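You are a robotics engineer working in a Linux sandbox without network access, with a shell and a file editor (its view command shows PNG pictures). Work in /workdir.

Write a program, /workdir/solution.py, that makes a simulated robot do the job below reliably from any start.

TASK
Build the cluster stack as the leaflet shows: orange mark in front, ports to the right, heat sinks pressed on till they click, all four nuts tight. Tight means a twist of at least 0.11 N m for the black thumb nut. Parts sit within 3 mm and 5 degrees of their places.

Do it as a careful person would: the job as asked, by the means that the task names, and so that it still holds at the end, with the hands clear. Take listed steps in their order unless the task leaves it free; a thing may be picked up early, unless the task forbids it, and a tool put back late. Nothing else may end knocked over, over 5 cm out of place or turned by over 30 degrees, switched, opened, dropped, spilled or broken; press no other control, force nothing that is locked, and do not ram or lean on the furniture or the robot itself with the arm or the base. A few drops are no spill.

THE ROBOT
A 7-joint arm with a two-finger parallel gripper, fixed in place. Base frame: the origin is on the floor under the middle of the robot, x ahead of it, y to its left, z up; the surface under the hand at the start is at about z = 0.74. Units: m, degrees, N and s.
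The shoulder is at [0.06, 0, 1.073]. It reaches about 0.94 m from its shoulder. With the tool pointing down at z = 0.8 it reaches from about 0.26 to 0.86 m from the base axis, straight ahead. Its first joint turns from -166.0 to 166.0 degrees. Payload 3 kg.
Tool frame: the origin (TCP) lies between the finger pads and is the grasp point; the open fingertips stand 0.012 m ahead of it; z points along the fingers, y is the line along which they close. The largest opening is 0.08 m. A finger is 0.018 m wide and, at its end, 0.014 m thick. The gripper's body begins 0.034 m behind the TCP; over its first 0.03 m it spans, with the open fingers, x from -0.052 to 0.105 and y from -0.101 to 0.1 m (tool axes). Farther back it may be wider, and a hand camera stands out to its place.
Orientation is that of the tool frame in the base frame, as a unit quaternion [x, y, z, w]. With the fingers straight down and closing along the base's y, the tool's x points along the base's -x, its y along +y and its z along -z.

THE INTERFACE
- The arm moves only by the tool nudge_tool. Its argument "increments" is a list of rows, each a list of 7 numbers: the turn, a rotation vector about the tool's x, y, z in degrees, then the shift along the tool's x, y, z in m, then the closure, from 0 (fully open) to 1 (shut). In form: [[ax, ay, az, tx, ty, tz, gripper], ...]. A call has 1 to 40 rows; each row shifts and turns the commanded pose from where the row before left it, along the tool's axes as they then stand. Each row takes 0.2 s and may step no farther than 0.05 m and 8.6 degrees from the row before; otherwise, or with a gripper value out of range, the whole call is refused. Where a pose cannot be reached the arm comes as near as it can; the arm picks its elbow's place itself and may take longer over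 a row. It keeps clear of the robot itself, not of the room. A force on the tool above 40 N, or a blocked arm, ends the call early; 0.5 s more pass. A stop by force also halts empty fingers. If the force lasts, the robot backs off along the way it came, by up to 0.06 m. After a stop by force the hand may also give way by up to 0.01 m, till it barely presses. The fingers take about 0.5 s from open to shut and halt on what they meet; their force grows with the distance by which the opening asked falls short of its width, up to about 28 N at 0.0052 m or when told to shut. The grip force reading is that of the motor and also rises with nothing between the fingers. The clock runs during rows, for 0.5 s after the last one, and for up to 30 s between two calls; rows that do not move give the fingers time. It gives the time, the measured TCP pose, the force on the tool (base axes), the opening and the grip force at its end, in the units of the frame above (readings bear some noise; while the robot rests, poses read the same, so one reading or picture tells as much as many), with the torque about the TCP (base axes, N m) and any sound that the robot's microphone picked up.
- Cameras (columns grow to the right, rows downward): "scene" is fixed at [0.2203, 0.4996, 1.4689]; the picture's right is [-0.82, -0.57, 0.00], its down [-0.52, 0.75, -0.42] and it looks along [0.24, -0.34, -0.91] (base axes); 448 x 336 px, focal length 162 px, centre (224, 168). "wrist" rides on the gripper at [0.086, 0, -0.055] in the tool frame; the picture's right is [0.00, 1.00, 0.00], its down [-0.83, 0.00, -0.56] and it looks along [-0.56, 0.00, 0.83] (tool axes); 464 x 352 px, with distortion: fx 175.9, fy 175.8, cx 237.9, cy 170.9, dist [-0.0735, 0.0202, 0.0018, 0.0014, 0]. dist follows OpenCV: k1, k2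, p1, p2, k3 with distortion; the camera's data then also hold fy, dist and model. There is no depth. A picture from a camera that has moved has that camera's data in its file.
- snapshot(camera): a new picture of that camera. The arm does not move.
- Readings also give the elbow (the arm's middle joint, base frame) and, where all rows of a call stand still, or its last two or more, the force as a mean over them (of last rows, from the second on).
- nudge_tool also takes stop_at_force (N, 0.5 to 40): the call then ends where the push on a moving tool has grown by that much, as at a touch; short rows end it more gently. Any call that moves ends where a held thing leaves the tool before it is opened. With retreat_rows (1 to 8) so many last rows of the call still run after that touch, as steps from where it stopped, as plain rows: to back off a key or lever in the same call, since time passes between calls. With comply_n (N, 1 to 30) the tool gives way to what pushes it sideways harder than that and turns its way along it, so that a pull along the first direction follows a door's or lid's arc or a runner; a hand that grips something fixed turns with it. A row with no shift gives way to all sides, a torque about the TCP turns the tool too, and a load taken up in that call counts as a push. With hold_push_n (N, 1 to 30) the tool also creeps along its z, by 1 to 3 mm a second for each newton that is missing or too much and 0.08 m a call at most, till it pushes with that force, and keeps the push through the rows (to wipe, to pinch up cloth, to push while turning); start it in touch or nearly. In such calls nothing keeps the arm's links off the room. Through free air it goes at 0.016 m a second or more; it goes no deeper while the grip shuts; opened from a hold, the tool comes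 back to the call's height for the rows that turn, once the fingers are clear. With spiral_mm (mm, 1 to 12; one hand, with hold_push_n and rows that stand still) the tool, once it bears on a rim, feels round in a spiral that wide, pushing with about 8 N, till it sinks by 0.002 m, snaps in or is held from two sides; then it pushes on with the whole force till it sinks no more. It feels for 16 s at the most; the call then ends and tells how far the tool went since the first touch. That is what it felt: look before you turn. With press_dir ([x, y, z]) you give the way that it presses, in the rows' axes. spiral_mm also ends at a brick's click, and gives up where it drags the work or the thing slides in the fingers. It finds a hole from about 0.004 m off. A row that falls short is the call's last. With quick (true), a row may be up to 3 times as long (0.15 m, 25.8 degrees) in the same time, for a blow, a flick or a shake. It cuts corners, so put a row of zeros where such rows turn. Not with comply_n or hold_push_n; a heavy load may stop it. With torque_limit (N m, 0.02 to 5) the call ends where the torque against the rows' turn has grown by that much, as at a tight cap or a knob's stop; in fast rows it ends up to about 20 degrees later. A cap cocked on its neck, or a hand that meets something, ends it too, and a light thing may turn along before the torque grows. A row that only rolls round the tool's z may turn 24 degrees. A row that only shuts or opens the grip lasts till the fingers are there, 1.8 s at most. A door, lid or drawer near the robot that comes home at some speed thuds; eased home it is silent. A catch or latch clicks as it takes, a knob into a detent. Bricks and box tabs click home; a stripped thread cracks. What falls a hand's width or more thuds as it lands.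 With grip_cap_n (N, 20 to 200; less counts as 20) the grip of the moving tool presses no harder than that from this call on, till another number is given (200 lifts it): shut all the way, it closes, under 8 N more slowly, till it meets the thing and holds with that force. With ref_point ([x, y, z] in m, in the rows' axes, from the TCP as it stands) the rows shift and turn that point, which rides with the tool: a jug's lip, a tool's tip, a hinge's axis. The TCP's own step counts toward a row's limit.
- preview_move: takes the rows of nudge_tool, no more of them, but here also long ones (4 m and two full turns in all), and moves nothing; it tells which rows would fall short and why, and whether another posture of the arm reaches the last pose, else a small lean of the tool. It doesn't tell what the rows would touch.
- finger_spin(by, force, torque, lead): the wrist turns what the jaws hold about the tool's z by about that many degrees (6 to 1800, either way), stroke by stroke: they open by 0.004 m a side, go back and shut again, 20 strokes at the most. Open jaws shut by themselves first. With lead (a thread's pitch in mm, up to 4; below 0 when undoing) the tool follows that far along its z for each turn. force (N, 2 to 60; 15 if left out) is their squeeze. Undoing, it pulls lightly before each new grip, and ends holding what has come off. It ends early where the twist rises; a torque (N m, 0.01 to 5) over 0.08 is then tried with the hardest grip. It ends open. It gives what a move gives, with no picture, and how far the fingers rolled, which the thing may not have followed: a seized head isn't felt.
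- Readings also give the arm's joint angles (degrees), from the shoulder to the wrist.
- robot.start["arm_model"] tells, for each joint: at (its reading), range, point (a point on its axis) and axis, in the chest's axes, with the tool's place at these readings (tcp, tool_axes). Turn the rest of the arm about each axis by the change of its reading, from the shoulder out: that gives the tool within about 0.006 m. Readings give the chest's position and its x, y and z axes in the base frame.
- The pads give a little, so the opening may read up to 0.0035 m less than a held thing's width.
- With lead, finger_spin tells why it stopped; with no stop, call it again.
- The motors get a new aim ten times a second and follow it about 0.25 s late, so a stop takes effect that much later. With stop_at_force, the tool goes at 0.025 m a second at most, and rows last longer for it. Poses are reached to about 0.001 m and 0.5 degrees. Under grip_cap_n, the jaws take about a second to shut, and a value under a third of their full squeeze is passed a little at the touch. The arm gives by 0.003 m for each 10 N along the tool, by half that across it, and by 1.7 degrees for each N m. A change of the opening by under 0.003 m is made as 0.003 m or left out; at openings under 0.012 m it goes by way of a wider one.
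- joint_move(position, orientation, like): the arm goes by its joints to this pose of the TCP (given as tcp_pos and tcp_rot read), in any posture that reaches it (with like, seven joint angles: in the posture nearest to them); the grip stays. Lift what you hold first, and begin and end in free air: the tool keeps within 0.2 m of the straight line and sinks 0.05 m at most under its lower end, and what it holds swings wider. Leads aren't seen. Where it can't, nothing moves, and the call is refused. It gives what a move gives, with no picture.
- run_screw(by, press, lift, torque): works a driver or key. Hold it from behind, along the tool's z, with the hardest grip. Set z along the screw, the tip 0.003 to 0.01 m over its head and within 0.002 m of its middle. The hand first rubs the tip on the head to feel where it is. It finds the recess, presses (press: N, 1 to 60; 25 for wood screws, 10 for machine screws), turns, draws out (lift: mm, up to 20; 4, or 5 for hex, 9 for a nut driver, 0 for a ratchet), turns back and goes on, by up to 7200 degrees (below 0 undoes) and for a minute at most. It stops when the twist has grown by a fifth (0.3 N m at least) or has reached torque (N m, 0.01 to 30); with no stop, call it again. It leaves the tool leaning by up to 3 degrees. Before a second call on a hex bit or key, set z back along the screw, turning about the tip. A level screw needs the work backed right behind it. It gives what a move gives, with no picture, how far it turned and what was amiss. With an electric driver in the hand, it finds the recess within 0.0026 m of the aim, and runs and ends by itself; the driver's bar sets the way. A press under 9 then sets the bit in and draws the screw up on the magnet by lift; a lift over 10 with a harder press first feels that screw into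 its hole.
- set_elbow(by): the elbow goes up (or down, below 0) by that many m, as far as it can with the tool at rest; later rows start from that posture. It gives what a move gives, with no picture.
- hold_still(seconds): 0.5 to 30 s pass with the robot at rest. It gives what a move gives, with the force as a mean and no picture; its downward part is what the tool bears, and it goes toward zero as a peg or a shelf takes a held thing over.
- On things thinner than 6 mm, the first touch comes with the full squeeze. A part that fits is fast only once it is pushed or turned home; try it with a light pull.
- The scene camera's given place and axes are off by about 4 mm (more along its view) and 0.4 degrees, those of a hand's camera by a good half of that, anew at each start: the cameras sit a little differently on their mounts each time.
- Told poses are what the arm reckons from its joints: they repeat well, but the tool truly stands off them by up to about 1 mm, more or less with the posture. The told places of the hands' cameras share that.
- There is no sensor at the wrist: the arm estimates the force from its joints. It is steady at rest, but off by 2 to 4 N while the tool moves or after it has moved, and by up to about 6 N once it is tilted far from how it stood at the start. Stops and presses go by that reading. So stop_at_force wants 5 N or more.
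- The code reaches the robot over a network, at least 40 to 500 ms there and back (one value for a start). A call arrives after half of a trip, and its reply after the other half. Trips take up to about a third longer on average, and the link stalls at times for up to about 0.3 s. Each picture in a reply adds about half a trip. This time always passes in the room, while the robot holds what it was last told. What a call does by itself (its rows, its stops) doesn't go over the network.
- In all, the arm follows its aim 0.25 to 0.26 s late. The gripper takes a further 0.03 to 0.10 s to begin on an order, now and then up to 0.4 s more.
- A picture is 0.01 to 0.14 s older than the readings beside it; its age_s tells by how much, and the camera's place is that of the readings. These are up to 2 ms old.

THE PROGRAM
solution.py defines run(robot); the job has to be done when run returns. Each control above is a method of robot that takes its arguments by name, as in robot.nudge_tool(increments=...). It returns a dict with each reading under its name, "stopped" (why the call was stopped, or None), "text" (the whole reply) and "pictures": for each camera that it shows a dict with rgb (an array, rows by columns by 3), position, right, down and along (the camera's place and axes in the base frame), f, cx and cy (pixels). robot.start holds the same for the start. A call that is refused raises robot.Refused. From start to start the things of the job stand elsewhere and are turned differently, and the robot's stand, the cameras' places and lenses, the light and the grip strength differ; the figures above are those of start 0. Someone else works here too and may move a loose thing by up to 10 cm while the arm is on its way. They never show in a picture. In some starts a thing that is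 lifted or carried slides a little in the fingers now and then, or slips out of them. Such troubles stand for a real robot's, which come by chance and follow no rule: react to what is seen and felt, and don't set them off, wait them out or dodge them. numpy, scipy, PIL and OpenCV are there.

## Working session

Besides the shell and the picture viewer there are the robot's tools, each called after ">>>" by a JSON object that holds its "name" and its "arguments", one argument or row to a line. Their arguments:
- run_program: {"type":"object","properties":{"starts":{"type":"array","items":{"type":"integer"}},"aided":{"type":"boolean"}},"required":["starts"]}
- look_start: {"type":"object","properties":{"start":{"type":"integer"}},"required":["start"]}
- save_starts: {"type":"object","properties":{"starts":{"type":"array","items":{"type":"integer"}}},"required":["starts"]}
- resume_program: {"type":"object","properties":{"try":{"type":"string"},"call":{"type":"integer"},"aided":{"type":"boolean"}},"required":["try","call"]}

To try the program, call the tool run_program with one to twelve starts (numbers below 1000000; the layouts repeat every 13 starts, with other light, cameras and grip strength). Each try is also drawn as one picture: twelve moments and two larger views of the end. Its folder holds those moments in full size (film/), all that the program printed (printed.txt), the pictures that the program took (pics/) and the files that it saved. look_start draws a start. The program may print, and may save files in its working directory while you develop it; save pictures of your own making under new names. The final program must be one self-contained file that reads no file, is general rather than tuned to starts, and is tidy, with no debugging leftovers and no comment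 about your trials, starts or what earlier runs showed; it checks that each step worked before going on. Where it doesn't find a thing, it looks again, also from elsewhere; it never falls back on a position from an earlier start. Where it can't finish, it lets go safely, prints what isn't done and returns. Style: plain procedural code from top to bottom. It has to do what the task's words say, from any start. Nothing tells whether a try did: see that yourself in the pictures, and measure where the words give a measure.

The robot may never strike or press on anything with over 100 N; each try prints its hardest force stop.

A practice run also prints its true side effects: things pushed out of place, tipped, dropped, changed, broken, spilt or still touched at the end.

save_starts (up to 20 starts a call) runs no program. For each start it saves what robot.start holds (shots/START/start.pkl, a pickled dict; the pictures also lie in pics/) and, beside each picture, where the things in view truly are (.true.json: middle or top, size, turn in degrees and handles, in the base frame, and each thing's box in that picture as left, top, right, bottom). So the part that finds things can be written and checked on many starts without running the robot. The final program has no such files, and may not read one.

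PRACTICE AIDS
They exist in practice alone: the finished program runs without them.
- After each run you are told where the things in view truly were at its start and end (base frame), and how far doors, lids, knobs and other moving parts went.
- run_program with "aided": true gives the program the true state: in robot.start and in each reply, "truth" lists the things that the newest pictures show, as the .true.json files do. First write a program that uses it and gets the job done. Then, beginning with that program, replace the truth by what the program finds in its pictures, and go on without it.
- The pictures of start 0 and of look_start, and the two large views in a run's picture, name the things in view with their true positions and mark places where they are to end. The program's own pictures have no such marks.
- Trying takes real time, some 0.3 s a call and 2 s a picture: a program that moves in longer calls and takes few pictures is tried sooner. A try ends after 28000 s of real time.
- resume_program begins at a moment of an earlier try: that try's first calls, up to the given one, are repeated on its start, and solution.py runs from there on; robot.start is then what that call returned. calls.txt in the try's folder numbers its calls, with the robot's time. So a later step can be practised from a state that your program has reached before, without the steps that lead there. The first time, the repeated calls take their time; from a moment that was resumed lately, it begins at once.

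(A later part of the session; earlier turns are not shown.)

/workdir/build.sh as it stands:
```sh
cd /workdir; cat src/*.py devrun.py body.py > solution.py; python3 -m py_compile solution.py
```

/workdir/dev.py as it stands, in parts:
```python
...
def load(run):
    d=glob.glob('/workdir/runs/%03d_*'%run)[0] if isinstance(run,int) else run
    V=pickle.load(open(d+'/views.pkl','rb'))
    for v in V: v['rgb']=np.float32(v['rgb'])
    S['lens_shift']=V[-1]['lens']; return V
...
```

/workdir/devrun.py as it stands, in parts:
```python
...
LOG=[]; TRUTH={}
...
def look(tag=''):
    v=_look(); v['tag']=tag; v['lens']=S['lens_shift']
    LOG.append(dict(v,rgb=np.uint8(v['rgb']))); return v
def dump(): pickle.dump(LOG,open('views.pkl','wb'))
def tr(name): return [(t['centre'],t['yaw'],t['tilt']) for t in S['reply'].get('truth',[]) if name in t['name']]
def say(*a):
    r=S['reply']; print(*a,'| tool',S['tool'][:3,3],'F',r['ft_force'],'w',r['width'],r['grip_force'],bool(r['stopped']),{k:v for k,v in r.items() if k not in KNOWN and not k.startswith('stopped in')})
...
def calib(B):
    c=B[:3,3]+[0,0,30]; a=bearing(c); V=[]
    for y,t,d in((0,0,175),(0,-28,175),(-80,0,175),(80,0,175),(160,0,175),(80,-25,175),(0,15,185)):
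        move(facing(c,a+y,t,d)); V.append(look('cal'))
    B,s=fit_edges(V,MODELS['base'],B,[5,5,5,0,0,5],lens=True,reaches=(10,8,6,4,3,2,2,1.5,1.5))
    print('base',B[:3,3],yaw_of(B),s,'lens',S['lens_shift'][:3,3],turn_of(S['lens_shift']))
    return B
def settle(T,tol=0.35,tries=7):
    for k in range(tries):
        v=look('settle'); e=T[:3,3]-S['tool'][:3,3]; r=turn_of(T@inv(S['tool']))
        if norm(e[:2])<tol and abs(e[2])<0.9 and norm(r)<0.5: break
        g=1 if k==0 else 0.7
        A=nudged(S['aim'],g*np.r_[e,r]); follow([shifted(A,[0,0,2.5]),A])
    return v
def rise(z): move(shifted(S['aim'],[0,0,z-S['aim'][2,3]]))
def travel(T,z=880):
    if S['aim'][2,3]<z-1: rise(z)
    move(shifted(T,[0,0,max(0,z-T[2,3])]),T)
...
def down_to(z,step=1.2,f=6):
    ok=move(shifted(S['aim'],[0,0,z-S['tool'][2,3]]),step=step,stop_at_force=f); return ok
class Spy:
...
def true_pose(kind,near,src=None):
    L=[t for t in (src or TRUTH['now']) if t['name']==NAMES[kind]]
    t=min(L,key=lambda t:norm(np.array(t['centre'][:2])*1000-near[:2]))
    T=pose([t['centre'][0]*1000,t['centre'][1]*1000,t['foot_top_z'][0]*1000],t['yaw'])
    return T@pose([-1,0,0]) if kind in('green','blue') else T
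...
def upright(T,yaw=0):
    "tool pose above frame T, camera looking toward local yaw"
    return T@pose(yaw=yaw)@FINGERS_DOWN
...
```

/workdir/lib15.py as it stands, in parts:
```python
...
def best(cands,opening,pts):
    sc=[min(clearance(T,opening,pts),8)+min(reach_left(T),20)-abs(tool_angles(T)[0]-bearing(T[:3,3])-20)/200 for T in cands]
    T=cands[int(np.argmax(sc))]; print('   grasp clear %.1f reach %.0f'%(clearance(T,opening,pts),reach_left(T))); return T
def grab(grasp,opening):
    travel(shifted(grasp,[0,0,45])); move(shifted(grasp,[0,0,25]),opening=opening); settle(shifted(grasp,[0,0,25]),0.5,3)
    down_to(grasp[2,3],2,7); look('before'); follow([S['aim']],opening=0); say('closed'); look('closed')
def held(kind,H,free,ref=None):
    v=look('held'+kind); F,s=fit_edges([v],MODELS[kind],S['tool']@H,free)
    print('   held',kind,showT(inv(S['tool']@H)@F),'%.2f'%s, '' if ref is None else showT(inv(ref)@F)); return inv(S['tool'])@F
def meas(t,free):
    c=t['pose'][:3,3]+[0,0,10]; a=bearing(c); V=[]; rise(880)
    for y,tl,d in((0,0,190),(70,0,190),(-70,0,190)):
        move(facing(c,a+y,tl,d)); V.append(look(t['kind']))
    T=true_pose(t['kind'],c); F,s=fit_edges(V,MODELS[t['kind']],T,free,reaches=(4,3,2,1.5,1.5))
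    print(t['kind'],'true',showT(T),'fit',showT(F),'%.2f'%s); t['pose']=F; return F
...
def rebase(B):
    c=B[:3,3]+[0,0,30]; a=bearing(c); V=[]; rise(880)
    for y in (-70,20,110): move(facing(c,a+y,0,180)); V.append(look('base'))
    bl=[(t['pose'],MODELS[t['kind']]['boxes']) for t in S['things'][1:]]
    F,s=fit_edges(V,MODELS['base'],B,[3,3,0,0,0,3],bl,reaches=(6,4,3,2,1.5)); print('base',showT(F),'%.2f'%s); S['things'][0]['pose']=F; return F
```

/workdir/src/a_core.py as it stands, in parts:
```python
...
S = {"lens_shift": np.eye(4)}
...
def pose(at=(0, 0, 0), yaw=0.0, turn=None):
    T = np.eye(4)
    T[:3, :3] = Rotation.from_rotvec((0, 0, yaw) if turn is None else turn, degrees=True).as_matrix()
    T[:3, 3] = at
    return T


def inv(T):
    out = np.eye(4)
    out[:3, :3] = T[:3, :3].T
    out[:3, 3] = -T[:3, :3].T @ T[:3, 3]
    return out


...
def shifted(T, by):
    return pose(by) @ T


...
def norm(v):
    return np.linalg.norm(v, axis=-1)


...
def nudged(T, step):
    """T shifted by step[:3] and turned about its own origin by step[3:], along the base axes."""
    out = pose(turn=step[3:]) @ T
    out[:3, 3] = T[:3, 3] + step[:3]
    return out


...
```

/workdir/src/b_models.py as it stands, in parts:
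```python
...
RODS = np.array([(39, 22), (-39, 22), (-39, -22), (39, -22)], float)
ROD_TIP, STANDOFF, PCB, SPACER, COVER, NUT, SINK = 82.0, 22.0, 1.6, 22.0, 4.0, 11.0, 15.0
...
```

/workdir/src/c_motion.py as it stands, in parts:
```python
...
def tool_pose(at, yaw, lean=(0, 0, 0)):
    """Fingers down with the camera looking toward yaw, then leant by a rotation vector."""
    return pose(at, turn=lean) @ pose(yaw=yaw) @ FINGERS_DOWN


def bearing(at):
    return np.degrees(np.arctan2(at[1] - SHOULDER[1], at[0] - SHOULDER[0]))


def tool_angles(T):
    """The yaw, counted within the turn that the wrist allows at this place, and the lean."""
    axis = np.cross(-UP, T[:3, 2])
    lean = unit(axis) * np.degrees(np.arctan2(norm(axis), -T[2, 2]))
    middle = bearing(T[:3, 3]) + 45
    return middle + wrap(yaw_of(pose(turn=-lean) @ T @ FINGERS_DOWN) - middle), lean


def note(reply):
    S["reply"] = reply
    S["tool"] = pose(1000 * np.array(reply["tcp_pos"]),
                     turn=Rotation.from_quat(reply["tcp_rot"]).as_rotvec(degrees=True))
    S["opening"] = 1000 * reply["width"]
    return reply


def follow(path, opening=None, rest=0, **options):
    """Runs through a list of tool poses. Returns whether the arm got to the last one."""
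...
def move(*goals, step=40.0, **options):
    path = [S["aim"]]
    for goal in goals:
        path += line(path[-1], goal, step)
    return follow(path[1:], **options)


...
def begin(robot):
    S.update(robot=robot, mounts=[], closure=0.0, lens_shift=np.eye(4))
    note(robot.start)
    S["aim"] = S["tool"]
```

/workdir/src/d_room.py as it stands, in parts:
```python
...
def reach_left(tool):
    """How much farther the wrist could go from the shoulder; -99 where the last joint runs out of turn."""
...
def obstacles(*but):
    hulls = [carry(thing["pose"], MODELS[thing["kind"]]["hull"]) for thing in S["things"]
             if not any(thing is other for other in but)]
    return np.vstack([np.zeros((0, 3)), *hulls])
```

```bash
cd /workdir && grep "^seat\|^press\|^base" runs/015_start8/printed.txt | cut -c1-150 | head -17; tail -2 runs/015_start8/calls.txt
cat lib15.py > body.py; cat >> body.py <<'E'
def resume(robot,run):
    begin(robot); S.update(pickle.load(open('/workdir/runs/%s/state.pkl'%run,'rb'))); S['table']=740; S['closure']=1-S['opening']/80; look()
def trial(robot):
    resume(robot,'015_start8'); P=lambda kind:[t for t in S['things'] if t['kind']==kind]
    B=P('base')[0]['pose']; t=P('cover')[0]
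    G=meas(t,[3,3,2,0,0,3])
    grasp=best([g for g in (upright(G@pose([0,0,8]),y) for y in (0,180)) if reach_left(B@inv(G)@g)>0],68,obstacles(t))
    grab(grasp,68); H=inv(S['tool'])@G; rise(800); H=held('cover',H,[2,2,2,3,3,3])
    goal=B@pose([0,0,ROD_TIP+4])@inv(H)
    travel(shifted(goal,[0,0,15])); move(goal); settle(goal,0.3)
    down_to(S['tool'][2,3]-(ROD_TIP+4-68),1.5,7); say('seat'); held('cover',H,[2,2,2,3,3,3],B)
    follow([S['aim']],opening=68); rise(880); t['pose']=B@pose([0,0,69.2]); B=rebase(B)
    t=P('nut')[0]; G=pose(meas(t,[3,3,2,0,0,0])[:3,3])
    grasp=best([upright(G@pose([0,0,15]),y) for y in range(0,360,10)],28,obstacles(t))
    grab(grasp,28); H=inv(S['tool'])@G; rise(800); H=held('nut',H,[2,2,.3,0,0,0])
    goal=best([B@pose([*RODS[0],86],y)@inv(H) for y in range(0,360,10)],28,obstacles(t))
    travel(shifted(goal,[0,0,10])); move(goal); settle(goal,0.25)
    ok=down_to(S['tool'][2,3]-12,1,6); say('seat'); held('nut',H,[2,2,2,0,0,0],B)
    pickle.dump({k:S[k] for k in ('things','lens_shift','mounts')},open('state.pkl','wb'))
    for k in range(3):
        note(robot.finger_spin(by=360,lead=1.0,torque=0.15,force=15)); S['aim']=S['tool']; look('spin'); say('spin'); print(tr('nut')[:0],[(u['centre'],u['yaw']) for u in TRUTH['now'] if 'nut' in u['name'] and u['centre'][2]>.8])
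    print(S['reply']['text'])
E
sh build.sh
```

```text
base [493.53 299.9  739.76] -33.00160732637414 0.9421538461538462 lens [-1.27  2.04 -1.99] [-0.09  0.22  0.06]
seat | tool [525.2 280.3 780.8] F [-0.6, 0.5, 1.6] w 0.0206 28.9 False {}
press | tool [485.4 303.3 779.4] F [-1.4, -1.7, 12.2] w 0.0262 29.5 False {'heard': 'snap'}
seat (0, 0) | tool [538.2 297.2 794.8] F [-0.6, -0.4, -0.6] w 0.0107 29.3 False {}
base [493.4  299.74 739.76] yaw -33.07 turn [0. 0.] 0.85
seat (1, 0) | tool [473.1 339.8 793.1] F [-0.8, -0.4, -1.2] w 0.0109 29.3 False {}
base [493.34 299.76 739.76] yaw -33.11 turn [0. 0.] 0.89
seat (0, 1.4) | tool [448.5 304.3 846.5] F [-0.5, -1.2, -0.4] w 0.0107 29.2 True {}
seat2 | tool [448.3 303.3 793.8] F [0.0, -1.3, -1.3] w 0.0107 29.2 False {}
base [493.56 299.64 739.76] yaw -33.26 turn [0. 0.] 0.85
seat (-1.8, 0) | tool [513.2 260.1 794.7] F [1.9, -1.9, -1.4] w 0.0111 28.9 False {}
base [493.46 299.7  739.76] yaw -33.35 turn [0. 0.] 0.88
seat | tool [524.8 279.5 803.6] F [1.0, -0.7, -1.7] w 0.0206 29.4 False {}
press | tool [486.  303.  804.3] F [-4.0, -5.9, 19.2] w 0.0262 29.3 False {'heard': 'snap'}
seat (0, -2.2) | tool [537.8 296.4 822.8] F [1.3, 3.5, -3.4] w 0.0109 29.1 True {}
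seat2 | tool [538.4 297.  817.4] F [1.1, -1.1, -2.5] w 0.0109 29.3 False {}
base [493.68 299.59 739.76] yaw -33.41 turn [0. 0.] 0.83
539 656.7 s nudge_tool
540 656.8 s snapshot
```

>>> {"name": "resume_program", "arguments": {
  "try": "015_start8",
  "call": 540,
  "aided": true
}}

```text
start 8: the program ran to its end; ended at 826 s after 79 calls; force stops 0; side effects: none; picture: runs/016_start8/film.png
truly, at the start (base frame, m): cluster base middle [0.493, 0.3, 0.781], turned -33.0 degrees; green node board middle [0.768, 0.222, 0.749], turned -125.0 degrees; white spacer middle [0.622, 0.152, 0.751], turned 108.0 degrees; white spacer middle [0.462, 0.208, 0.751], turned 154.0 degrees; white spacer middle [0.448, 0.421, 0.751], turned 164.0 degrees; white spacer middle [0.402, 0.371, 0.751], turned 146.0 degrees; blue node board middle [0.461, 0.573, 0.749], turned -121.0 degrees; white spacer middle [0.355, 0.524, 0.751], turned -116.0 degrees; white spacer middle [0.549, 0.548, 0.751], turned 104.0 degrees; white spacer middle [0.533, 0.168, 0.751], turned -174.0 degrees; white spacer middle [0.36, 0.425, 0.751], turned 50.0 degrees; vented cover middle [0.626, 0.407, 0.758], turned -45.0 degrees; clip-on heat sink middle [0.619, 0.236, 0.747], turned -36.0 degrees; clip-on heat sink middle [0.695, 0.189, 0.747], turned -59.0 degrees; black thumb nut middle [0.555, 0.135, 0.745], turned -105.0 degrees; black thumb nut middle [0.653, 0.209, 0.745], turned 86.0 degrees
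truly, at the end (base frame, m): cluster base middle [0.493, 0.3, 0.781], turned -34.0 degrees; green node board middle [0.494, 0.299, 0.771], turned -34.0 degrees; white spacer middle [0.449, 0.303, 0.775], turned 121.0 degrees; white spacer middle [0.513, 0.261, 0.774], turned -43.0 degrees; blue node board middle [0.494, 0.299, 0.794], turned -34.0 degrees; white spacer middle [0.448, 0.303, 0.798], turned 123.0 degrees; white spacer middle [0.514, 0.26, 0.798], turned 26.0 degrees; vented cover middle [0.493, 0.3, 0.811], turned -34.0 degrees; clip-on heat sink middle [0.485, 0.302, 0.795], turned -124.0 degrees; black thumb nut middle [0.537, 0.296, 0.821], turned -45.0 degrees; black thumb nut middle [0.653, 0.209, 0.745], turned 86.0 degrees; black thumb nut middle [0.657, 0.132, 0.745], turned -78.0 degrees; board rest middle [0.626, 0.407, 0.748], turned -45.0 degrees; cluster leaflet middle [0.753, 0.56, 0.873], turned -54.0 degrees
cover true [626. 407. 756.] yaw -45.00 turn [0. 0.] fit [626.14 406.   755.55] yaw -44.91 turn [0. 0.] 1.00
   grasp clear 46.0 reach 100
closed | tool [625.7 406.7 763. ] F [1.1, -1.6, -0.6] w 0.0571 28.8 False {}
   held cover [-0.08 -0.01  0.26] yaw -0.01 turn [-0.08 -0.01] 0.95 
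seat | tool [493.5 300.2 815.7] F [0.5, -0.5, 0.9] w 0.0571 28.9 False {}
   held cover [0.   0.01 0.05] yaw 0.03 turn [-0.01  0.12] 0.74 [-0.27  0.14 68.87] yaw 0.03 turn [0.06 0.02]
base [493.86 299.32 739.76] yaw -33.91 turn [0. 0.] 0.81
nut true [555. 135. 740.] yaw -105.00 turn [0. 0.] fit [555.24 134.06 739.32] yaw -105.00 turn [0. 0.] 0.98
   grasp clear 9.4 reach 278
closed | tool [555.1 134.5 754.2] F [2.4, -1.2, -0.8] w 0.0168 29.6 False {}
   held nut [ 1.03 -0.06  0.02] yaw 0.00 turn [-0.  0.] 0.92 
   grasp clear 13.8 reach 242
seat | tool [538.3 296.4 831.5] F [1.9, -0.5, -1.5] w 0.0168 28.9 True {}
   held nut [ 0.76 -0.02 -0.55] yaw 0.00 turn [-0.  0.] 1.00 [38.91 23.58 75.8 ] yaw 89.79 turn [ 0.19 -0.12]
spin | tool [537.71 295.49 831.02] F [0.8, -1.5, -1.2] w 0.0281 0.0 False {'fingers rolled': 360.0, 'strokes': 4}
[] [([0.538, 0.296, 0.822], -47.0)]
spin | tool [537.5  295.27 830.39] F [1.6, -1.2, -1.5] w 0.0281 0.0 False {'fingers rolled': 360.0, 'strokes': 4}
[] [([0.538, 0.296, 0.821], -47.0)]
spin | tool [537.9  296.44 829.63] F [1.6, -1.9, -2.6] w 0.0281 0.1 False {'fingers rolled': 360.0, 'strokes': 4}
[] [([0.537, 0.296, 0.821], -45.0)]
t: 825.8
tcp_pos: [0.5376, 0.2962, 0.8298]
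tcp_rot: [-0.466, 0.885, 0.002, 0.005]
ft_force: [1.6, -1.9, -2.6]
mean force: [1.58, -1.96, -2.65]
ft_torque: [0.28, 0.2, -0.03]
width: 0.0281
grip_force: 0.1
joint angles: [26.7, 24.8, 4.9, 124.9, -3.8, 29.8, -21.1]
elbow: [0.2422, 0.0989, 1.325]
chest position: [0.0001, -0.0, 1.073]
chest axes: [[1.0, 0.0, 0.0], [0.0, 1.0, 0.0], [0.0, 0.0, 1.0]]
fingers rolled: 360.0
strokes: 4
```

```bash
cd /workdir
tail -1 runs/016_start8/calls.txt
python3 - <<'E'
s=open('body.py').read(); s=s[:s.index('def trial')]
open('lib15.py','w').write(s)
open('body.py','w').write(s+'''
def spin(robot):
    for k in range(3):
        note(robot.finger_spin(by=1800,lead=0.7,torque=0.15,force=15)); S['aim']=S['tool']; S['closure']=1-S['opening']/80; look('spin'); say('spin'); print([(u['centre'],u['yaw']) for u in TRUTH['now'] if 'nut' in u['name'] and u['centre'][2]>.8])
        if S['reply']['fingers rolled']<1700: break
    print([l for l in S['reply']['text'].split('\\n')[-4:]])
def trial(robot):
    resume(robot,'016_start8'); P=lambda kind:[t for t in S['things'] if t['kind']==kind]
    B=P('base')[0]['pose']; spin(robot); P('nut')[0]['pose']=B@pose([*RODS[0],73.2]); rise(880)
    for n in (1,2,3):
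        B=rebase(B)
        t=P('nut')[n]; G=pose(meas(t,[3,3,2,0,0,0])[:3,3])
        grasp=best([upright(G@pose([0,0,15]),y) for y in range(0,360,10)],28,obstacles(t))
        grab(grasp,28); H=inv(S['tool'])@G; rise(800); H=held('nut',H,[2,2,.3,0,0,0])
        goal=best([B@pose([*RODS[n],86],y)@inv(H) for y in range(0,360,10)],28,obstacles(t))
        travel(shifted(goal,[0,0,10])); move(goal); settle(goal,0.25)
        ok=down_to(S['tool'][2,3]-12,1,6); say('seat'); held('nut',H,[2,2,2,0,0,0],B)
        spin(robot); t['pose']=B@pose([*RODS[n],73.2]); rise(880)
    B=rebase(B)
    pickle.dump({k:S[k] for k in ('things','lens_shift','mounts')},open('state.pkl','wb'))
    g=upright(B@pose([0,0,71+6]),0 if tool_angles(upright(B,0))[0]>20 else 180); travel(shifted(g,[0,0,30])); follow([S['aim']],opening=70); down_to(g[2,3],2,7); follow([S['aim']],opening=0); say('grip')
    move(nudged(S['aim'],np.array([0,0,0,0,0,-100.]))); say('turned'); print(S['reply']['ft_torque']); follow([S['aim']],opening=70); rise(900); look()
''')
E
sh build.sh
```

```text
619 826.0 s snapshot
```

>>> {"name": "resume_program", "arguments": {
  "try": "016_start8",
  "call": 619,
  "aided": true
}}

```text
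start 8: the program crashed; ended at 1032 s after 61 calls; force stops 0; side effects: none; picture: runs/017_start8/film.png
truly, at the start (base frame, m): cluster base middle [0.493, 0.3, 0.781], turned -33.0 degrees; green node board middle [0.768, 0.222, 0.749], turned -125.0 degrees; white spacer middle [0.622, 0.152, 0.751], turned 108.0 degrees; white spacer middle [0.462, 0.208, 0.751], turned 154.0 degrees; white spacer middle [0.448, 0.421, 0.751], turned 164.0 degrees; white spacer middle [0.402, 0.371, 0.751], turned 146.0 degrees; blue node board middle [0.461, 0.573, 0.749], turned -121.0 degrees; white spacer middle [0.355, 0.524, 0.751], turned -116.0 degrees; white spacer middle [0.549, 0.548, 0.751], turned 104.0 degrees; white spacer middle [0.533, 0.168, 0.751], turned -174.0 degrees; white spacer middle [0.36, 0.425, 0.751], turned 50.0 degrees; vented cover middle [0.626, 0.407, 0.758], turned -45.0 degrees; clip-on heat sink middle [0.619, 0.236, 0.747], turned -36.0 degrees; clip-on heat sink middle [0.695, 0.189, 0.747], turned -59.0 degrees; black thumb nut middle [0.555, 0.135, 0.745], turned -105.0 degrees; black thumb nut middle [0.653, 0.209, 0.745], turned 86.0 degrees
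truly, at the end (base frame, m): cluster base middle [0.492, 0.3, 0.781], turned -33.0 degrees; green node board middle [0.493, 0.299, 0.771], turned -33.0 degrees; white spacer middle [0.537, 0.297, 0.775], turned 149.0 degrees; white spacer middle [0.472, 0.339, 0.775], turned -180.0 degrees; blue node board middle [0.493, 0.299, 0.794], turned -33.0 degrees; white spacer middle [0.537, 0.297, 0.798], turned -138.0 degrees; white spacer middle [0.472, 0.34, 0.798], turned 131.0 degrees; vented cover middle [0.493, 0.3, 0.811], turned -33.0 degrees; clip-on heat sink middle [0.484, 0.302, 0.795], turned -124.0 degrees; black thumb nut middle [0.537, 0.297, 0.818], turned -56.0 degrees; black thumb nut middle [0.471, 0.34, 0.821], turned 133.0 degrees; black thumb nut middle [0.657, 0.132, 0.745], turned -78.0 degrees; black thumb nut middle [0.582, 0.102, 0.745], turned -33.0 degrees; board rest middle [0.626, 0.407, 0.748], turned -45.0 degrees; cluster leaflet middle [0.753, 0.56, 0.873], turned -54.0 degrees; grey tray middle [0.244, 0.64, 0.752], turned -45.0 degrees
e twist at the wrist rose to the torque asked for']
base [493.36 299.46 739.76] yaw -34.04 turn [0. 0.] 0.89
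nut true [653. 209. 740.] yaw 86.00 turn [0. 0.] fit [653.07 208.11 739.49] yaw 86.00 turn [0. 0.] 0.98
   grasp clear 28.2 reach 165
closed | tool [653.  208.5 754.3] F [2.1, 0.0, -1.5] w 0.017 28.8 False {}
   held nut [ 0.57  0.34 -0.01] yaw -0.00 turn [ 0. -0.] 1.00 
   grasp clear 13.5 reach 270
seat | tool [472.7 339.7 831.4] F [-1.2, -0.5, -1.4] w 0.017 29.4 True {}
   held nut [ 0.53  0.45 -0.38] yaw -0.00 turn [ 0. -0.] 1.00 [-39.51  22.93  76.33] yaw 49.97 turn [0.08 0.07]
spin | tool [472.26 339.12 829.27] F [1.5, -1.5, -2.3] w 0.0281 0.1 False {'fingers rolled': 1060.0, 'strokes': 7}
[([0.537, 0.297, 0.818], -56.0), ([0.471, 0.34, 0.821], 133.0)]
['chest position: [0.0001, -0.0, 1.073]', 'chest axes: [[1.0, 0.0, 0.0], [0.0, 1.0, 0.0], [0.0, 0.0, 1.0]]', 'fingers rolled: 1060.0', 'strokes: 7']
base [493.1  300.97 739.76] yaw -33.97 turn [0. 0.] 0.86
nut true [657. 132. 740.] yaw -78.00 turn [0. 0.] fit [657.86 131.26 739.34] yaw -78.00 turn [0. 0.] 0.99
   grasp clear 39.3 reach 181
Traceback (most recent call last):
  File "solution.py", line 544, in run
    try: trial(Spy(robot))
         ~~~~~^^^^^^^^^^^^
  File "solution.py", line 610, in trial
    grab(grasp,28); H=inv(S['tool'])@G; rise(800); H=held('nut',H,[2,2,.3,0,0,0])
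    ~~~~^^^^^^^^^^
  File "solution.py", line 550, in grab
    travel(shifted(grasp,[0,0,45])); move(shifted(grasp,[0,0,25]),opening=opening); settle(shifted(grasp,[0,0,25]),0.5,3)
                                                                                    ~~~~~~^^^^^^^^^^^^^^^^^^^^^^^^^^^^^^^
  File "solution.py", line 507, in settle
    A=nudged(S['aim'],g*np.r_[e,r]); follow([shifted(A,[0,0,2.5]),A])
                                     ~~~~~~^^^^^^^^^^^^^^^^^^^^^^^^^^
  File "solution.py", line 392, in follow
    reply = note(S["robot"].nudge_tool(increments=rows, **options))
                 ~~~~~~~~~~~~~~~~~~~~~^^^^^^^^^^^^^^^^^^^^^^^^^^^^
Refused: row 1 steps farther than a row can; nothing moved
```

```bash
cd /workdir && head -4 runs/017_start8/printed.txt | cut -c1-300; cat runs/017_start8/calls.txt | tail -62 | tr '\n' ';' | cut -c1-2000; python3 - <<'E'
from dev import *
V=load(17)
for v in V: 
    if v['tag'] in('spin','settle','heldnut','base'): print(v['tag'],v['tool'][:3,3],'%.1f'%tool_angles(v['tool'])[0],tool_angles(v['tool'])[1])
E
```

```text
spin | tool [537.44 295.99 828.54] F [0.5, -1.2, -1.7] w 0.0279 0.0 True {'fingers rolled': 1122.0, 'strokes': 10}
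[([0.537, 0.296, 0.818], -57.0)]
['chest axes: [[1.0, 0.0, 0.0], [0.0, 1.0, 0.0], [0.0, 0.0, 1.0]]', 'fingers rolled: 1122.0', 'strokes: 10', 'stopped: the twist at the wrist rose to the torque asked for']
base [493.36 299.46 739.76] yaw -34.04 turn [0. 0.] 0.89
618 825.8 s finger_spin;619 826.0 s snapshot;620 826.2 s snapshot;621 911.7 s finger_spin;622 911.8 s snapshot;623 912.9 s nudge_tool;624 913.8 s nudge_tool;625 917.0 s nudge_tool;626 917.1 s snapshot;627 920.2 s nudge_tool;628 920.3 s snapshot;629 923.4 s nudge_tool;630 923.5 s snapshot;631 924.5 s nudge_tool;632 928.4 s nudge_tool;633 928.5 s snapshot;634 931.0 s nudge_tool;635 931.1 s snapshot;636 935.5 s nudge_tool;637 935.6 s snapshot;638 936.6 s nudge_tool;639 940.2 s nudge_tool;640 941.0 s nudge_tool;641 941.2 s snapshot;642 942.2 s nudge_tool;643 942.4 s snapshot;644 943.5 s nudge_tool;645 943.6 s snapshot;646 946.9 s nudge_tool;647 947.0 s snapshot;648 948.1 s nudge_tool;649 948.2 s snapshot;650 949.3 s nudge_tool;651 949.5 s snapshot;652 950.6 s nudge_tool;653 953.4 s nudge_tool;654 954.2 s nudge_tool;655 954.3 s snapshot;656 956.2 s nudge_tool;657 956.3 s snapshot;658 959.5 s nudge_tool;659 959.7 s snapshot;660 1019.9 s finger_spin;661 1020.0 s snapshot;662 1021.1 s nudge_tool;663 1022.0 s nudge_tool;664 1023.5 s nudge_tool;665 1023.7 s snapshot;666 1024.5 s nudge_tool;667 1024.7 s snapshot;668 1025.6 s nudge_tool;669 1025.7 s snapshot;670 1026.7 s nudge_tool;671 1027.5 s nudge_tool;672 1027.6 s snapshot;673 1028.5 s nudge_tool;674 1028.7 s snapshot;675 1029.6 s nudge_tool;676 1029.7 s snapshot;677 1030.6 s nudge_tool;678 1031.4 s nudge_tool;679 1031.6 s snapshot;
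spin [537.44 295.99 828.54] 63.5 [ 0.57 -0.33  0.  ]
base [481.66 308.68 864.09] -35.3 [ 0.04 -0.3   0.  ]
base [484.33 286.75 864.06] 54.8 [ 0.15 -0.02  0.  ]
base [505.75 290.05 863.73] 144.9 [-0.34  0.05  0.  ]
settle [652.53 208.43 779.63] 40.0 [-0.13 -0.09  0.  ]
settle [652.92 208.63 779.22] 40.0 [-0.14 -0.08  0.  ]
settle [653.14 208.09 779.88] 40.0 [ 0.34  0.1  -0.  ]
heldnut [653.17 208.34 799.35] 40.0 [ 0.32  0.1  -0.  ]
settle [472.17 339.16 839.68] 56.0 [ 0.3   0.19 -0.  ]
settle [472.69 339.26 840.2 ] 56.0 [ 0.31  0.19 -0.  ]
heldnut [472.58 339.68 831.21] 56.0 [ 0.37  0.25 -0.  ]
spin [472.26 339.12 829.27] 255.1 [-0.03  0.15  0.  ]
base [472.82 337.54 878.55] 233.7 [-0.07 -0.    0.  ]
base [472.95 337.03 878.43] 233.7 [-0.11  0.03  0.  ]
base [472.95 337.03 878.33] 233.7 [-0.12  0.03  0.  ]
settle [473.94 333.72 879.38] 233.2 [ 0.38  0.2  -0.  ]
```

```bash
cd /workdir
cat lib15.py > body.py; cat >> body.py <<'E'
def trial(robot):
    resume(robot,'016_start8'); P=lambda kind:[t for t in S['things'] if t['kind']==kind]
    def ny(): look(); return [(u['centre'][2],u['yaw']) for u in TRUTH['now'] if 'nut' in u['name'] and u['centre'][2]>.8]
    print(ny(),S['reply']['ft_torque'])
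    follow([S['aim']],opening=0,rest=2); print(ny(),S['reply']['ft_torque'],S['opening'],tool_angles(S['tool'])[0])
    for k in range(12):
        follow([S['aim']@pose(yaw=3)],rest=2); print(ny(),S['reply']['ft_torque'],'%.1f'%tool_angles(S['tool'])[0],S['reply'].get('heard'))
    follow([S['aim']],opening=28,rest=2); print(ny(),S['reply']['ft_torque'])
    for tq in (0.15,0.2,0.3,0.5):
        r=note(robot.finger_spin(by=180,lead=0.7,torque=tq,force=15)); print(tq,ny(),r['stopped'],r['fingers rolled'],r['strokes'],r.get('heard'),r['t'])
E
sh build.sh
```

```text
(no output)
```

>>> {"name": "resume_program", "arguments": {
  "try": "017_start8",
  "call": 622,
  "aided": true
}}

```text
start 8: the program ran to its end; ended at 1013 s after 38 calls; force stops 0; side effects: none; picture: runs/018_start8/film.png
truly, at the start (base frame, m): cluster base middle [0.493, 0.3, 0.781], turned -33.0 degrees; green node board middle [0.768, 0.222, 0.749], turned -125.0 degrees; white spacer middle [0.622, 0.152, 0.751], turned 108.0 degrees; white spacer middle [0.462, 0.208, 0.751], turned 154.0 degrees; white spacer middle [0.448, 0.421, 0.751], turned 164.0 degrees; white spacer middle [0.402, 0.371, 0.751], turned 146.0 degrees; blue node board middle [0.461, 0.573, 0.749], turned -121.0 degrees; white spacer middle [0.355, 0.524, 0.751], turned -116.0 degrees; white spacer middle [0.549, 0.548, 0.751], turned 104.0 degrees; white spacer middle [0.533, 0.168, 0.751], turned -174.0 degrees; white spacer middle [0.36, 0.425, 0.751], turned 50.0 degrees; vented cover middle [0.626, 0.407, 0.758], turned -45.0 degrees; clip-on heat sink middle [0.619, 0.236, 0.747], turned -36.0 degrees; clip-on heat sink middle [0.695, 0.189, 0.747], turned -59.0 degrees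; black thumb nut middle [0.555, 0.135, 0.745], turned -105.0 degrees; black thumb nut middle [0.653, 0.209, 0.745], turned 86.0 degrees
truly, at the end (base frame, m): cluster base middle [0.493, 0.3, 0.781], turned -34.0 degrees; green node board middle [0.493, 0.299, 0.771], turned -34.0 degrees; white spacer middle [0.449, 0.303, 0.775], turned 120.0 degrees; white spacer middle [0.512, 0.261, 0.775], turned -44.0 degrees; blue node board middle [0.493, 0.299, 0.794], turned -34.0 degrees; white spacer middle [0.448, 0.304, 0.798], turned 122.0 degrees; white spacer middle [0.513, 0.26, 0.798], turned 26.0 degrees; vented cover middle [0.493, 0.3, 0.811], turned -34.0 degrees; clip-on heat sink middle [0.485, 0.302, 0.795], turned -125.0 degrees; black thumb nut middle [0.537, 0.296, 0.818], turned -72.0 degrees; black thumb nut middle [0.653, 0.209, 0.745], turned 86.0 degrees; black thumb nut middle [0.657, 0.132, 0.745], turned -78.0 degrees; black thumb nut middle [0.582, 0.102, 0.745], turned -33.0 degrees; board rest middle [0.626, 0.407, 0.748], turned -45.0 degrees; cluster leaflet middle [0.753, 0.56, 0.873], turned -54.0 degrees
[(0.818, -57.0)] [0.37, 0.16, -0.12]
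[(0.818, -57.0)] [0.29, 0.08, -0.12] 16.8 63.479286785488455
[(0.818, -59.0)] [0.24, 0.15, 0.22] 60.7 None
[(0.818, -61.0)] [0.16, 0.21, 0.14] 57.7 None
[(0.818, -62.0)] [0.24, 0.29, 0.24] 54.7 None
[(0.818, -62.0)] [-0.12, 0.12, 0.02] 51.7 None
[(0.818, -63.0)] [-0.01, 0.3, 0.2] 48.7 None
[(0.818, -63.0)] [0.22, 0.37, -0.04] 45.8 None
[(0.818, -63.0)] [0.17, 0.14, -0.05] 42.7 None
[(0.818, -63.0)] [0.12, 0.28, 0.07] 39.7 None
[(0.818, -63.0)] [0.02, 0.41, 0.16] 36.8 None
[(0.818, -64.0)] [0.1, 0.39, 0.14] 33.8 None
[(0.818, -66.0)] [0.04, 0.13, 0.13] 30.8 None
[(0.818, -68.0)] [0.03, 0.34, 0.06] 27.8 None
[(0.818, -68.0)] [0.11, 0.19, 0.0]
0.15 [(0.818, -69.0)] None 180.0 4 None 959.6
0.2 [(0.818, -70.0)] None 180.0 3 None 978.9
0.3 [(0.818, -71.0)] None 180.0 3 None 995.8
0.5 [(0.818, -72.0)] None 180.0 3 None 1013.2
```

```bash
cd /workdir && cat lib15.py > body.py; cat >> body.py <<'E'
def trial(robot):
    resume(robot,'016_start8'); P=lambda kind:[t for t in S['things'] if t['kind']==kind]
    def ny(): look(); return [(u['yaw']) for u in TRUTH['now'] if 'nut' in u['name'] and u['centre'][2]>.8]
    def tz(n=8):
        a=np.array([note(robot.hold_still(seconds=0.5))['ft_torque'][2] for k in range(n)]); return '%.3f+-%.3f'%(a.mean(),a.std())
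    print('rest',tz(),[ (k,v) for k,v in note(robot.hold_still(seconds=5)).items() if 'torq' in k or 'mean' in k])
    A=S['aim']
    for op in (28,0):
      for lim in (0.06,0.1,0.14,0.18,0.24):
        follow([S['aim']],opening=28); move(A); follow([A@pose(yaw=-4),A@pose(yaw=2)]); follow([S['aim']],opening=op); y0=tool_angles(S['tool'])[0]; t0=tz(5)
        B=S['aim']; ok=follow([B@pose(yaw=1.5*k) for k in range(1,13)],torque_limit=lim); y1=tool_angles(S['tool'])[0]; t1=tz(5)
        follow([S['aim']],opening=28); print(op,lim,'free' if ok else 'STOP','%.1f'%(y0-y1),ny(),t0,t1,tz(5))
E
sh build.sh
```

```text
(no output)
```

>>> {"name": "resume_program", "arguments": {
  "try": "017_start8",
  "call": 622,
  "aided": true
}}

```text
start 8: the program ran to its end; ended at 1164 s after 230 calls; force stops 0; side effects: none; picture: runs/019_start8/film.png
truly, at the start (base frame, m): cluster base middle [0.493, 0.3, 0.781], turned -33.0 degrees; green node board middle [0.768, 0.222, 0.749], turned -125.0 degrees; white spacer middle [0.622, 0.152, 0.751], turned 108.0 degrees; white spacer middle [0.462, 0.208, 0.751], turned 154.0 degrees; white spacer middle [0.448, 0.421, 0.751], turned 164.0 degrees; white spacer middle [0.402, 0.371, 0.751], turned 146.0 degrees; blue node board middle [0.461, 0.573, 0.749], turned -121.0 degrees; white spacer middle [0.355, 0.524, 0.751], turned -116.0 degrees; white spacer middle [0.549, 0.548, 0.751], turned 104.0 degrees; white spacer middle [0.533, 0.168, 0.751], turned -174.0 degrees; white spacer middle [0.36, 0.425, 0.751], turned 50.0 degrees; vented cover middle [0.626, 0.407, 0.758], turned -45.0 degrees; clip-on heat sink middle [0.619, 0.236, 0.747], turned -36.0 degrees; clip-on heat sink middle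 [0.695, 0.189, 0.747], turned -59.0 degrees; black thumb nut middle [0.555, 0.135, 0.745], turned -105.0 degrees; black thumb nut middle [0.653, 0.209, 0.745], turned 86.0 degrees
truly, at the end (base frame, m): cluster base middle [0.493, 0.3, 0.781], turned -34.0 degrees; green node board middle [0.494, 0.299, 0.771], turned -34.0 degrees; white spacer middle [0.449, 0.303, 0.775], turned 120.0 degrees; white spacer middle [0.513, 0.261, 0.775], turned -44.0 degrees; blue node board middle [0.494, 0.299, 0.794], turned -34.0 degrees; white spacer middle [0.473, 0.34, 0.798], turned 130.0 degrees; white spacer middle [0.448, 0.303, 0.798], turned 122.0 degrees; white spacer middle [0.513, 0.26, 0.798], turned 26.0 degrees; vented cover middle [0.493, 0.3, 0.811], turned -34.0 degrees; clip-on heat sink middle [0.485, 0.302, 0.795], turned -125.0 degrees; black thumb nut middle [0.537, 0.296, 0.818], turned -62.0 degrees; black thumb nut middle [0.653, 0.209, 0.745], turned 86.0 degrees; black thumb nut middle [0.657, 0.132, 0.745], turned -78.0 degrees; board rest middle [0.626, 0.407, 0.748], turned -45.0 degrees; cluster leaflet middle [0.753, 0.56, 0.873], turned -54.0 degrees
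rest -0.122+-0.004 [('mean force', [0.49, -1.18, -1.71]), ('ft_torque', [0.36, 0.18, -0.13])]
28 0.06 STOP 1.1 [-57.0] 0.120+-0.006 -0.002+-0.007 -0.002+-0.007
28 0.1 STOP 2.7 [-57.0] 0.016+-0.008 0.124+-0.010 0.128+-0.004
28 0.14 free 18.1 [-57.0] 0.142+-0.004 0.112+-0.007 0.112+-0.007
28 0.18 free 17.9 [-57.0] 0.118+-0.004 0.044+-0.005 0.052+-0.004
28 0.24 free 18.1 [-57.0] 0.054+-0.005 0.084+-0.005 0.074+-0.008
0 0.06 STOP 0.1 [-57.0] 0.014+-0.026 0.276+-0.048 0.234+-0.010
0 0.1 STOP 0.4 [-58.0] 0.110+-0.024 0.092+-0.015 0.080+-0.006
0 0.14 STOP 1.3 [-59.0] 0.074+-0.044 -0.076+-0.027 -0.078+-0.004
0 0.18 STOP 1.3 [-59.0] -0.062+-0.010 0.062+-0.022 0.052+-0.007
0 0.24 free 18.2 [-62.0] 0.148+-0.044 -0.054+-0.008 -0.042+-0.007
```

```bash
cd /workdir
cat lib15.py > body.py; cat >> body.py <<'E'
def trial(robot):
    resume(robot,'016_start8'); P=lambda kind:[t for t in S['things'] if t['kind']==kind]
    B=rebase(P('base')[0]['pose'])
    g=max((upright(B@pose([0,0,71+6]),y) for y in (0,180)),key=lambda T:tool_angles(T)[0]); travel(shifted(g,[0,0,30])); follow([S['aim']],opening=70); down_to(g[2,3],2,7); follow([S['aim']],opening=0); say('grip')
    H=inv(S['tool'])@B
    move(nudged(S['aim'],np.array([0,0,0,0,0,-100.])),step=5); say('turned'); held('base',H,[3,3,0,0,0,3])
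    move(nudged(S['aim'],np.array([-30,60,0,0,0,0.])),step=4); say('slid'); held('base',H,[3,3,0,0,0,3]); follow([S['aim']],opening=70); rise(900); look()
E
sh build.sh
```

```text
(no output)
```

>>> {"name": "resume_program", "arguments": {
  "try": "017_start8",
  "call": 622,
  "aided": true
}}

```text
start 8: the program ran to its end; ended at 942 s after 20 calls; force stops 0; side effects: none; picture: runs/020_start8/film.png
truly, at the start (base frame, m): cluster base middle [0.493, 0.3, 0.781], turned -33.0 degrees; green node board middle [0.768, 0.222, 0.749], turned -125.0 degrees; white spacer middle [0.622, 0.152, 0.751], turned 108.0 degrees; white spacer middle [0.462, 0.208, 0.751], turned 154.0 degrees; white spacer middle [0.448, 0.421, 0.751], turned 164.0 degrees; white spacer middle [0.402, 0.371, 0.751], turned 146.0 degrees; blue node board middle [0.461, 0.573, 0.749], turned -121.0 degrees; white spacer middle [0.355, 0.524, 0.751], turned -116.0 degrees; white spacer middle [0.549, 0.548, 0.751], turned 104.0 degrees; white spacer middle [0.533, 0.168, 0.751], turned -174.0 degrees; white spacer middle [0.36, 0.425, 0.751], turned 50.0 degrees; vented cover middle [0.626, 0.407, 0.758], turned -45.0 degrees; clip-on heat sink middle [0.619, 0.236, 0.747], turned -36.0 degrees; clip-on heat sink middle [0.695, 0.189, 0.747], turned -59.0 degrees; black thumb nut middle [0.555, 0.135, 0.745], turned -105.0 degrees; black thumb nut middle [0.653, 0.209, 0.745], turned 86.0 degrees
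truly, at the end (base frame, m): cluster base middle [0.468, 0.357, 0.781], turned -134.0 degrees; green node board middle [0.466, 0.356, 0.771], turned -134.0 degrees; white spacer middle [0.456, 0.313, 0.775], turned 48.0 degrees; white spacer middle [0.425, 0.344, 0.775], turned -144.0 degrees; blue node board middle [0.467, 0.356, 0.794], turned -135.0 degrees; white spacer middle [0.456, 0.313, 0.798], turned 120.0 degrees; white spacer middle [0.424, 0.344, 0.798], turned -74.0 degrees; vented cover middle [0.467, 0.356, 0.811], turned -134.0 degrees; clip-on heat sink middle [0.472, 0.363, 0.795], turned 135.0 degrees; black thumb nut middle [0.456, 0.313, 0.818], turned -156.0 degrees; black thumb nut middle [0.653, 0.209, 0.745], turned 86.0 degrees; black thumb nut middle [0.657, 0.132, 0.745], turned -78.0 degrees; board rest middle [0.626, 0.407, 0.748], turned -45.0 degrees; cluster leaflet middle [0.753, 0.56, 0.873], turned -54.0 degrees; grey tray middle [0.244, 0.64, 0.752], turned -45.0 degrees
base [493.62 299.04 739.76] yaw -34.80 turn [0. 0.] 0.81
grip | tool [494.  299.1 816.5] F [-0.4, -2.3, -1.1] w 0.0573 29.1 False {}
turned | tool [494.1 299.1 816.6] F [0.2, -1.4, -2.7] w 0.0573 28.9 False {}
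   held base [ 0.13  0.76 -0.  ] yaw 0.96 turn [0. 0.] 0.47 
slid | tool [466.2 356.  816.3] F [6.5, -6.6, -1.5] w 0.0573 28.5 False {}
   held base [-0.14  0.77 -0.  ] yaw 0.51 turn [0. 0.] 0.42
```

```bash
cd /workdir
cat > body.py <<'E'
def run(robot):
    try: trial(Spy(robot))
    finally: dump()
def trial(robot):
    begin(robot); look('start'); ALLT={}
    def keep():
        for t in TRUTH['now']: ALLT[(t['name'],tuple(t['centre']))]=t
        LOG[-1]['truth']=TRUTH['now']
    keep()
    def at(b,r,z): return np.array([60+r*np.cos(np.radians(b)),r*np.sin(np.radians(b)),z])
    def tp(b,r,z,t,y=0): return tool_pose(at(b,r,z),b+y,t*np.array([-np.sin(np.radians(b+y)),np.cos(np.radians(b+y)),0]))
    for b in (-35,0,35,70):
        move(tp(b,460,1030,0)); look('far'); keep()
    B=true_pose('base',np.zeros(2),list(ALLT.values())); b0=bearing(B[:3,3]); r0=norm(B[:2,3]-[60,0])
    move(tp(b0,r0-40,980,10)); look('over'); keep(); B=calib(B); rise(930)
    for r,t,bs in ((r0-60,20,(-28,-14,0,14,28)),(r0+50,10,(24,12,0,-12,-24))):
        for b in bs:
            move(tp(b0+b,r,930,t)); look('mid'); keep()
    pickle.dump((list(ALLT.values()),B),open('truth.pkl','wb'))
    move(tp(-70,400,1100,-40)); look('away'); import os; [os.remove(f) for f in []]
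E
sed -i "s/    print('base',B\[:3,3\],yaw_of(B),s,'lens'/    if 0: print('base',B[:3,3],yaw_of(B),s,'lens'/" devrun.py; sh build.sh; sed -i 's/    move(tp(-70,400,1100,-40)); look(.away.).*/    move(tp(b0,420,1100,0))/' body.py; sh build.sh
```

```text
(no output)
```

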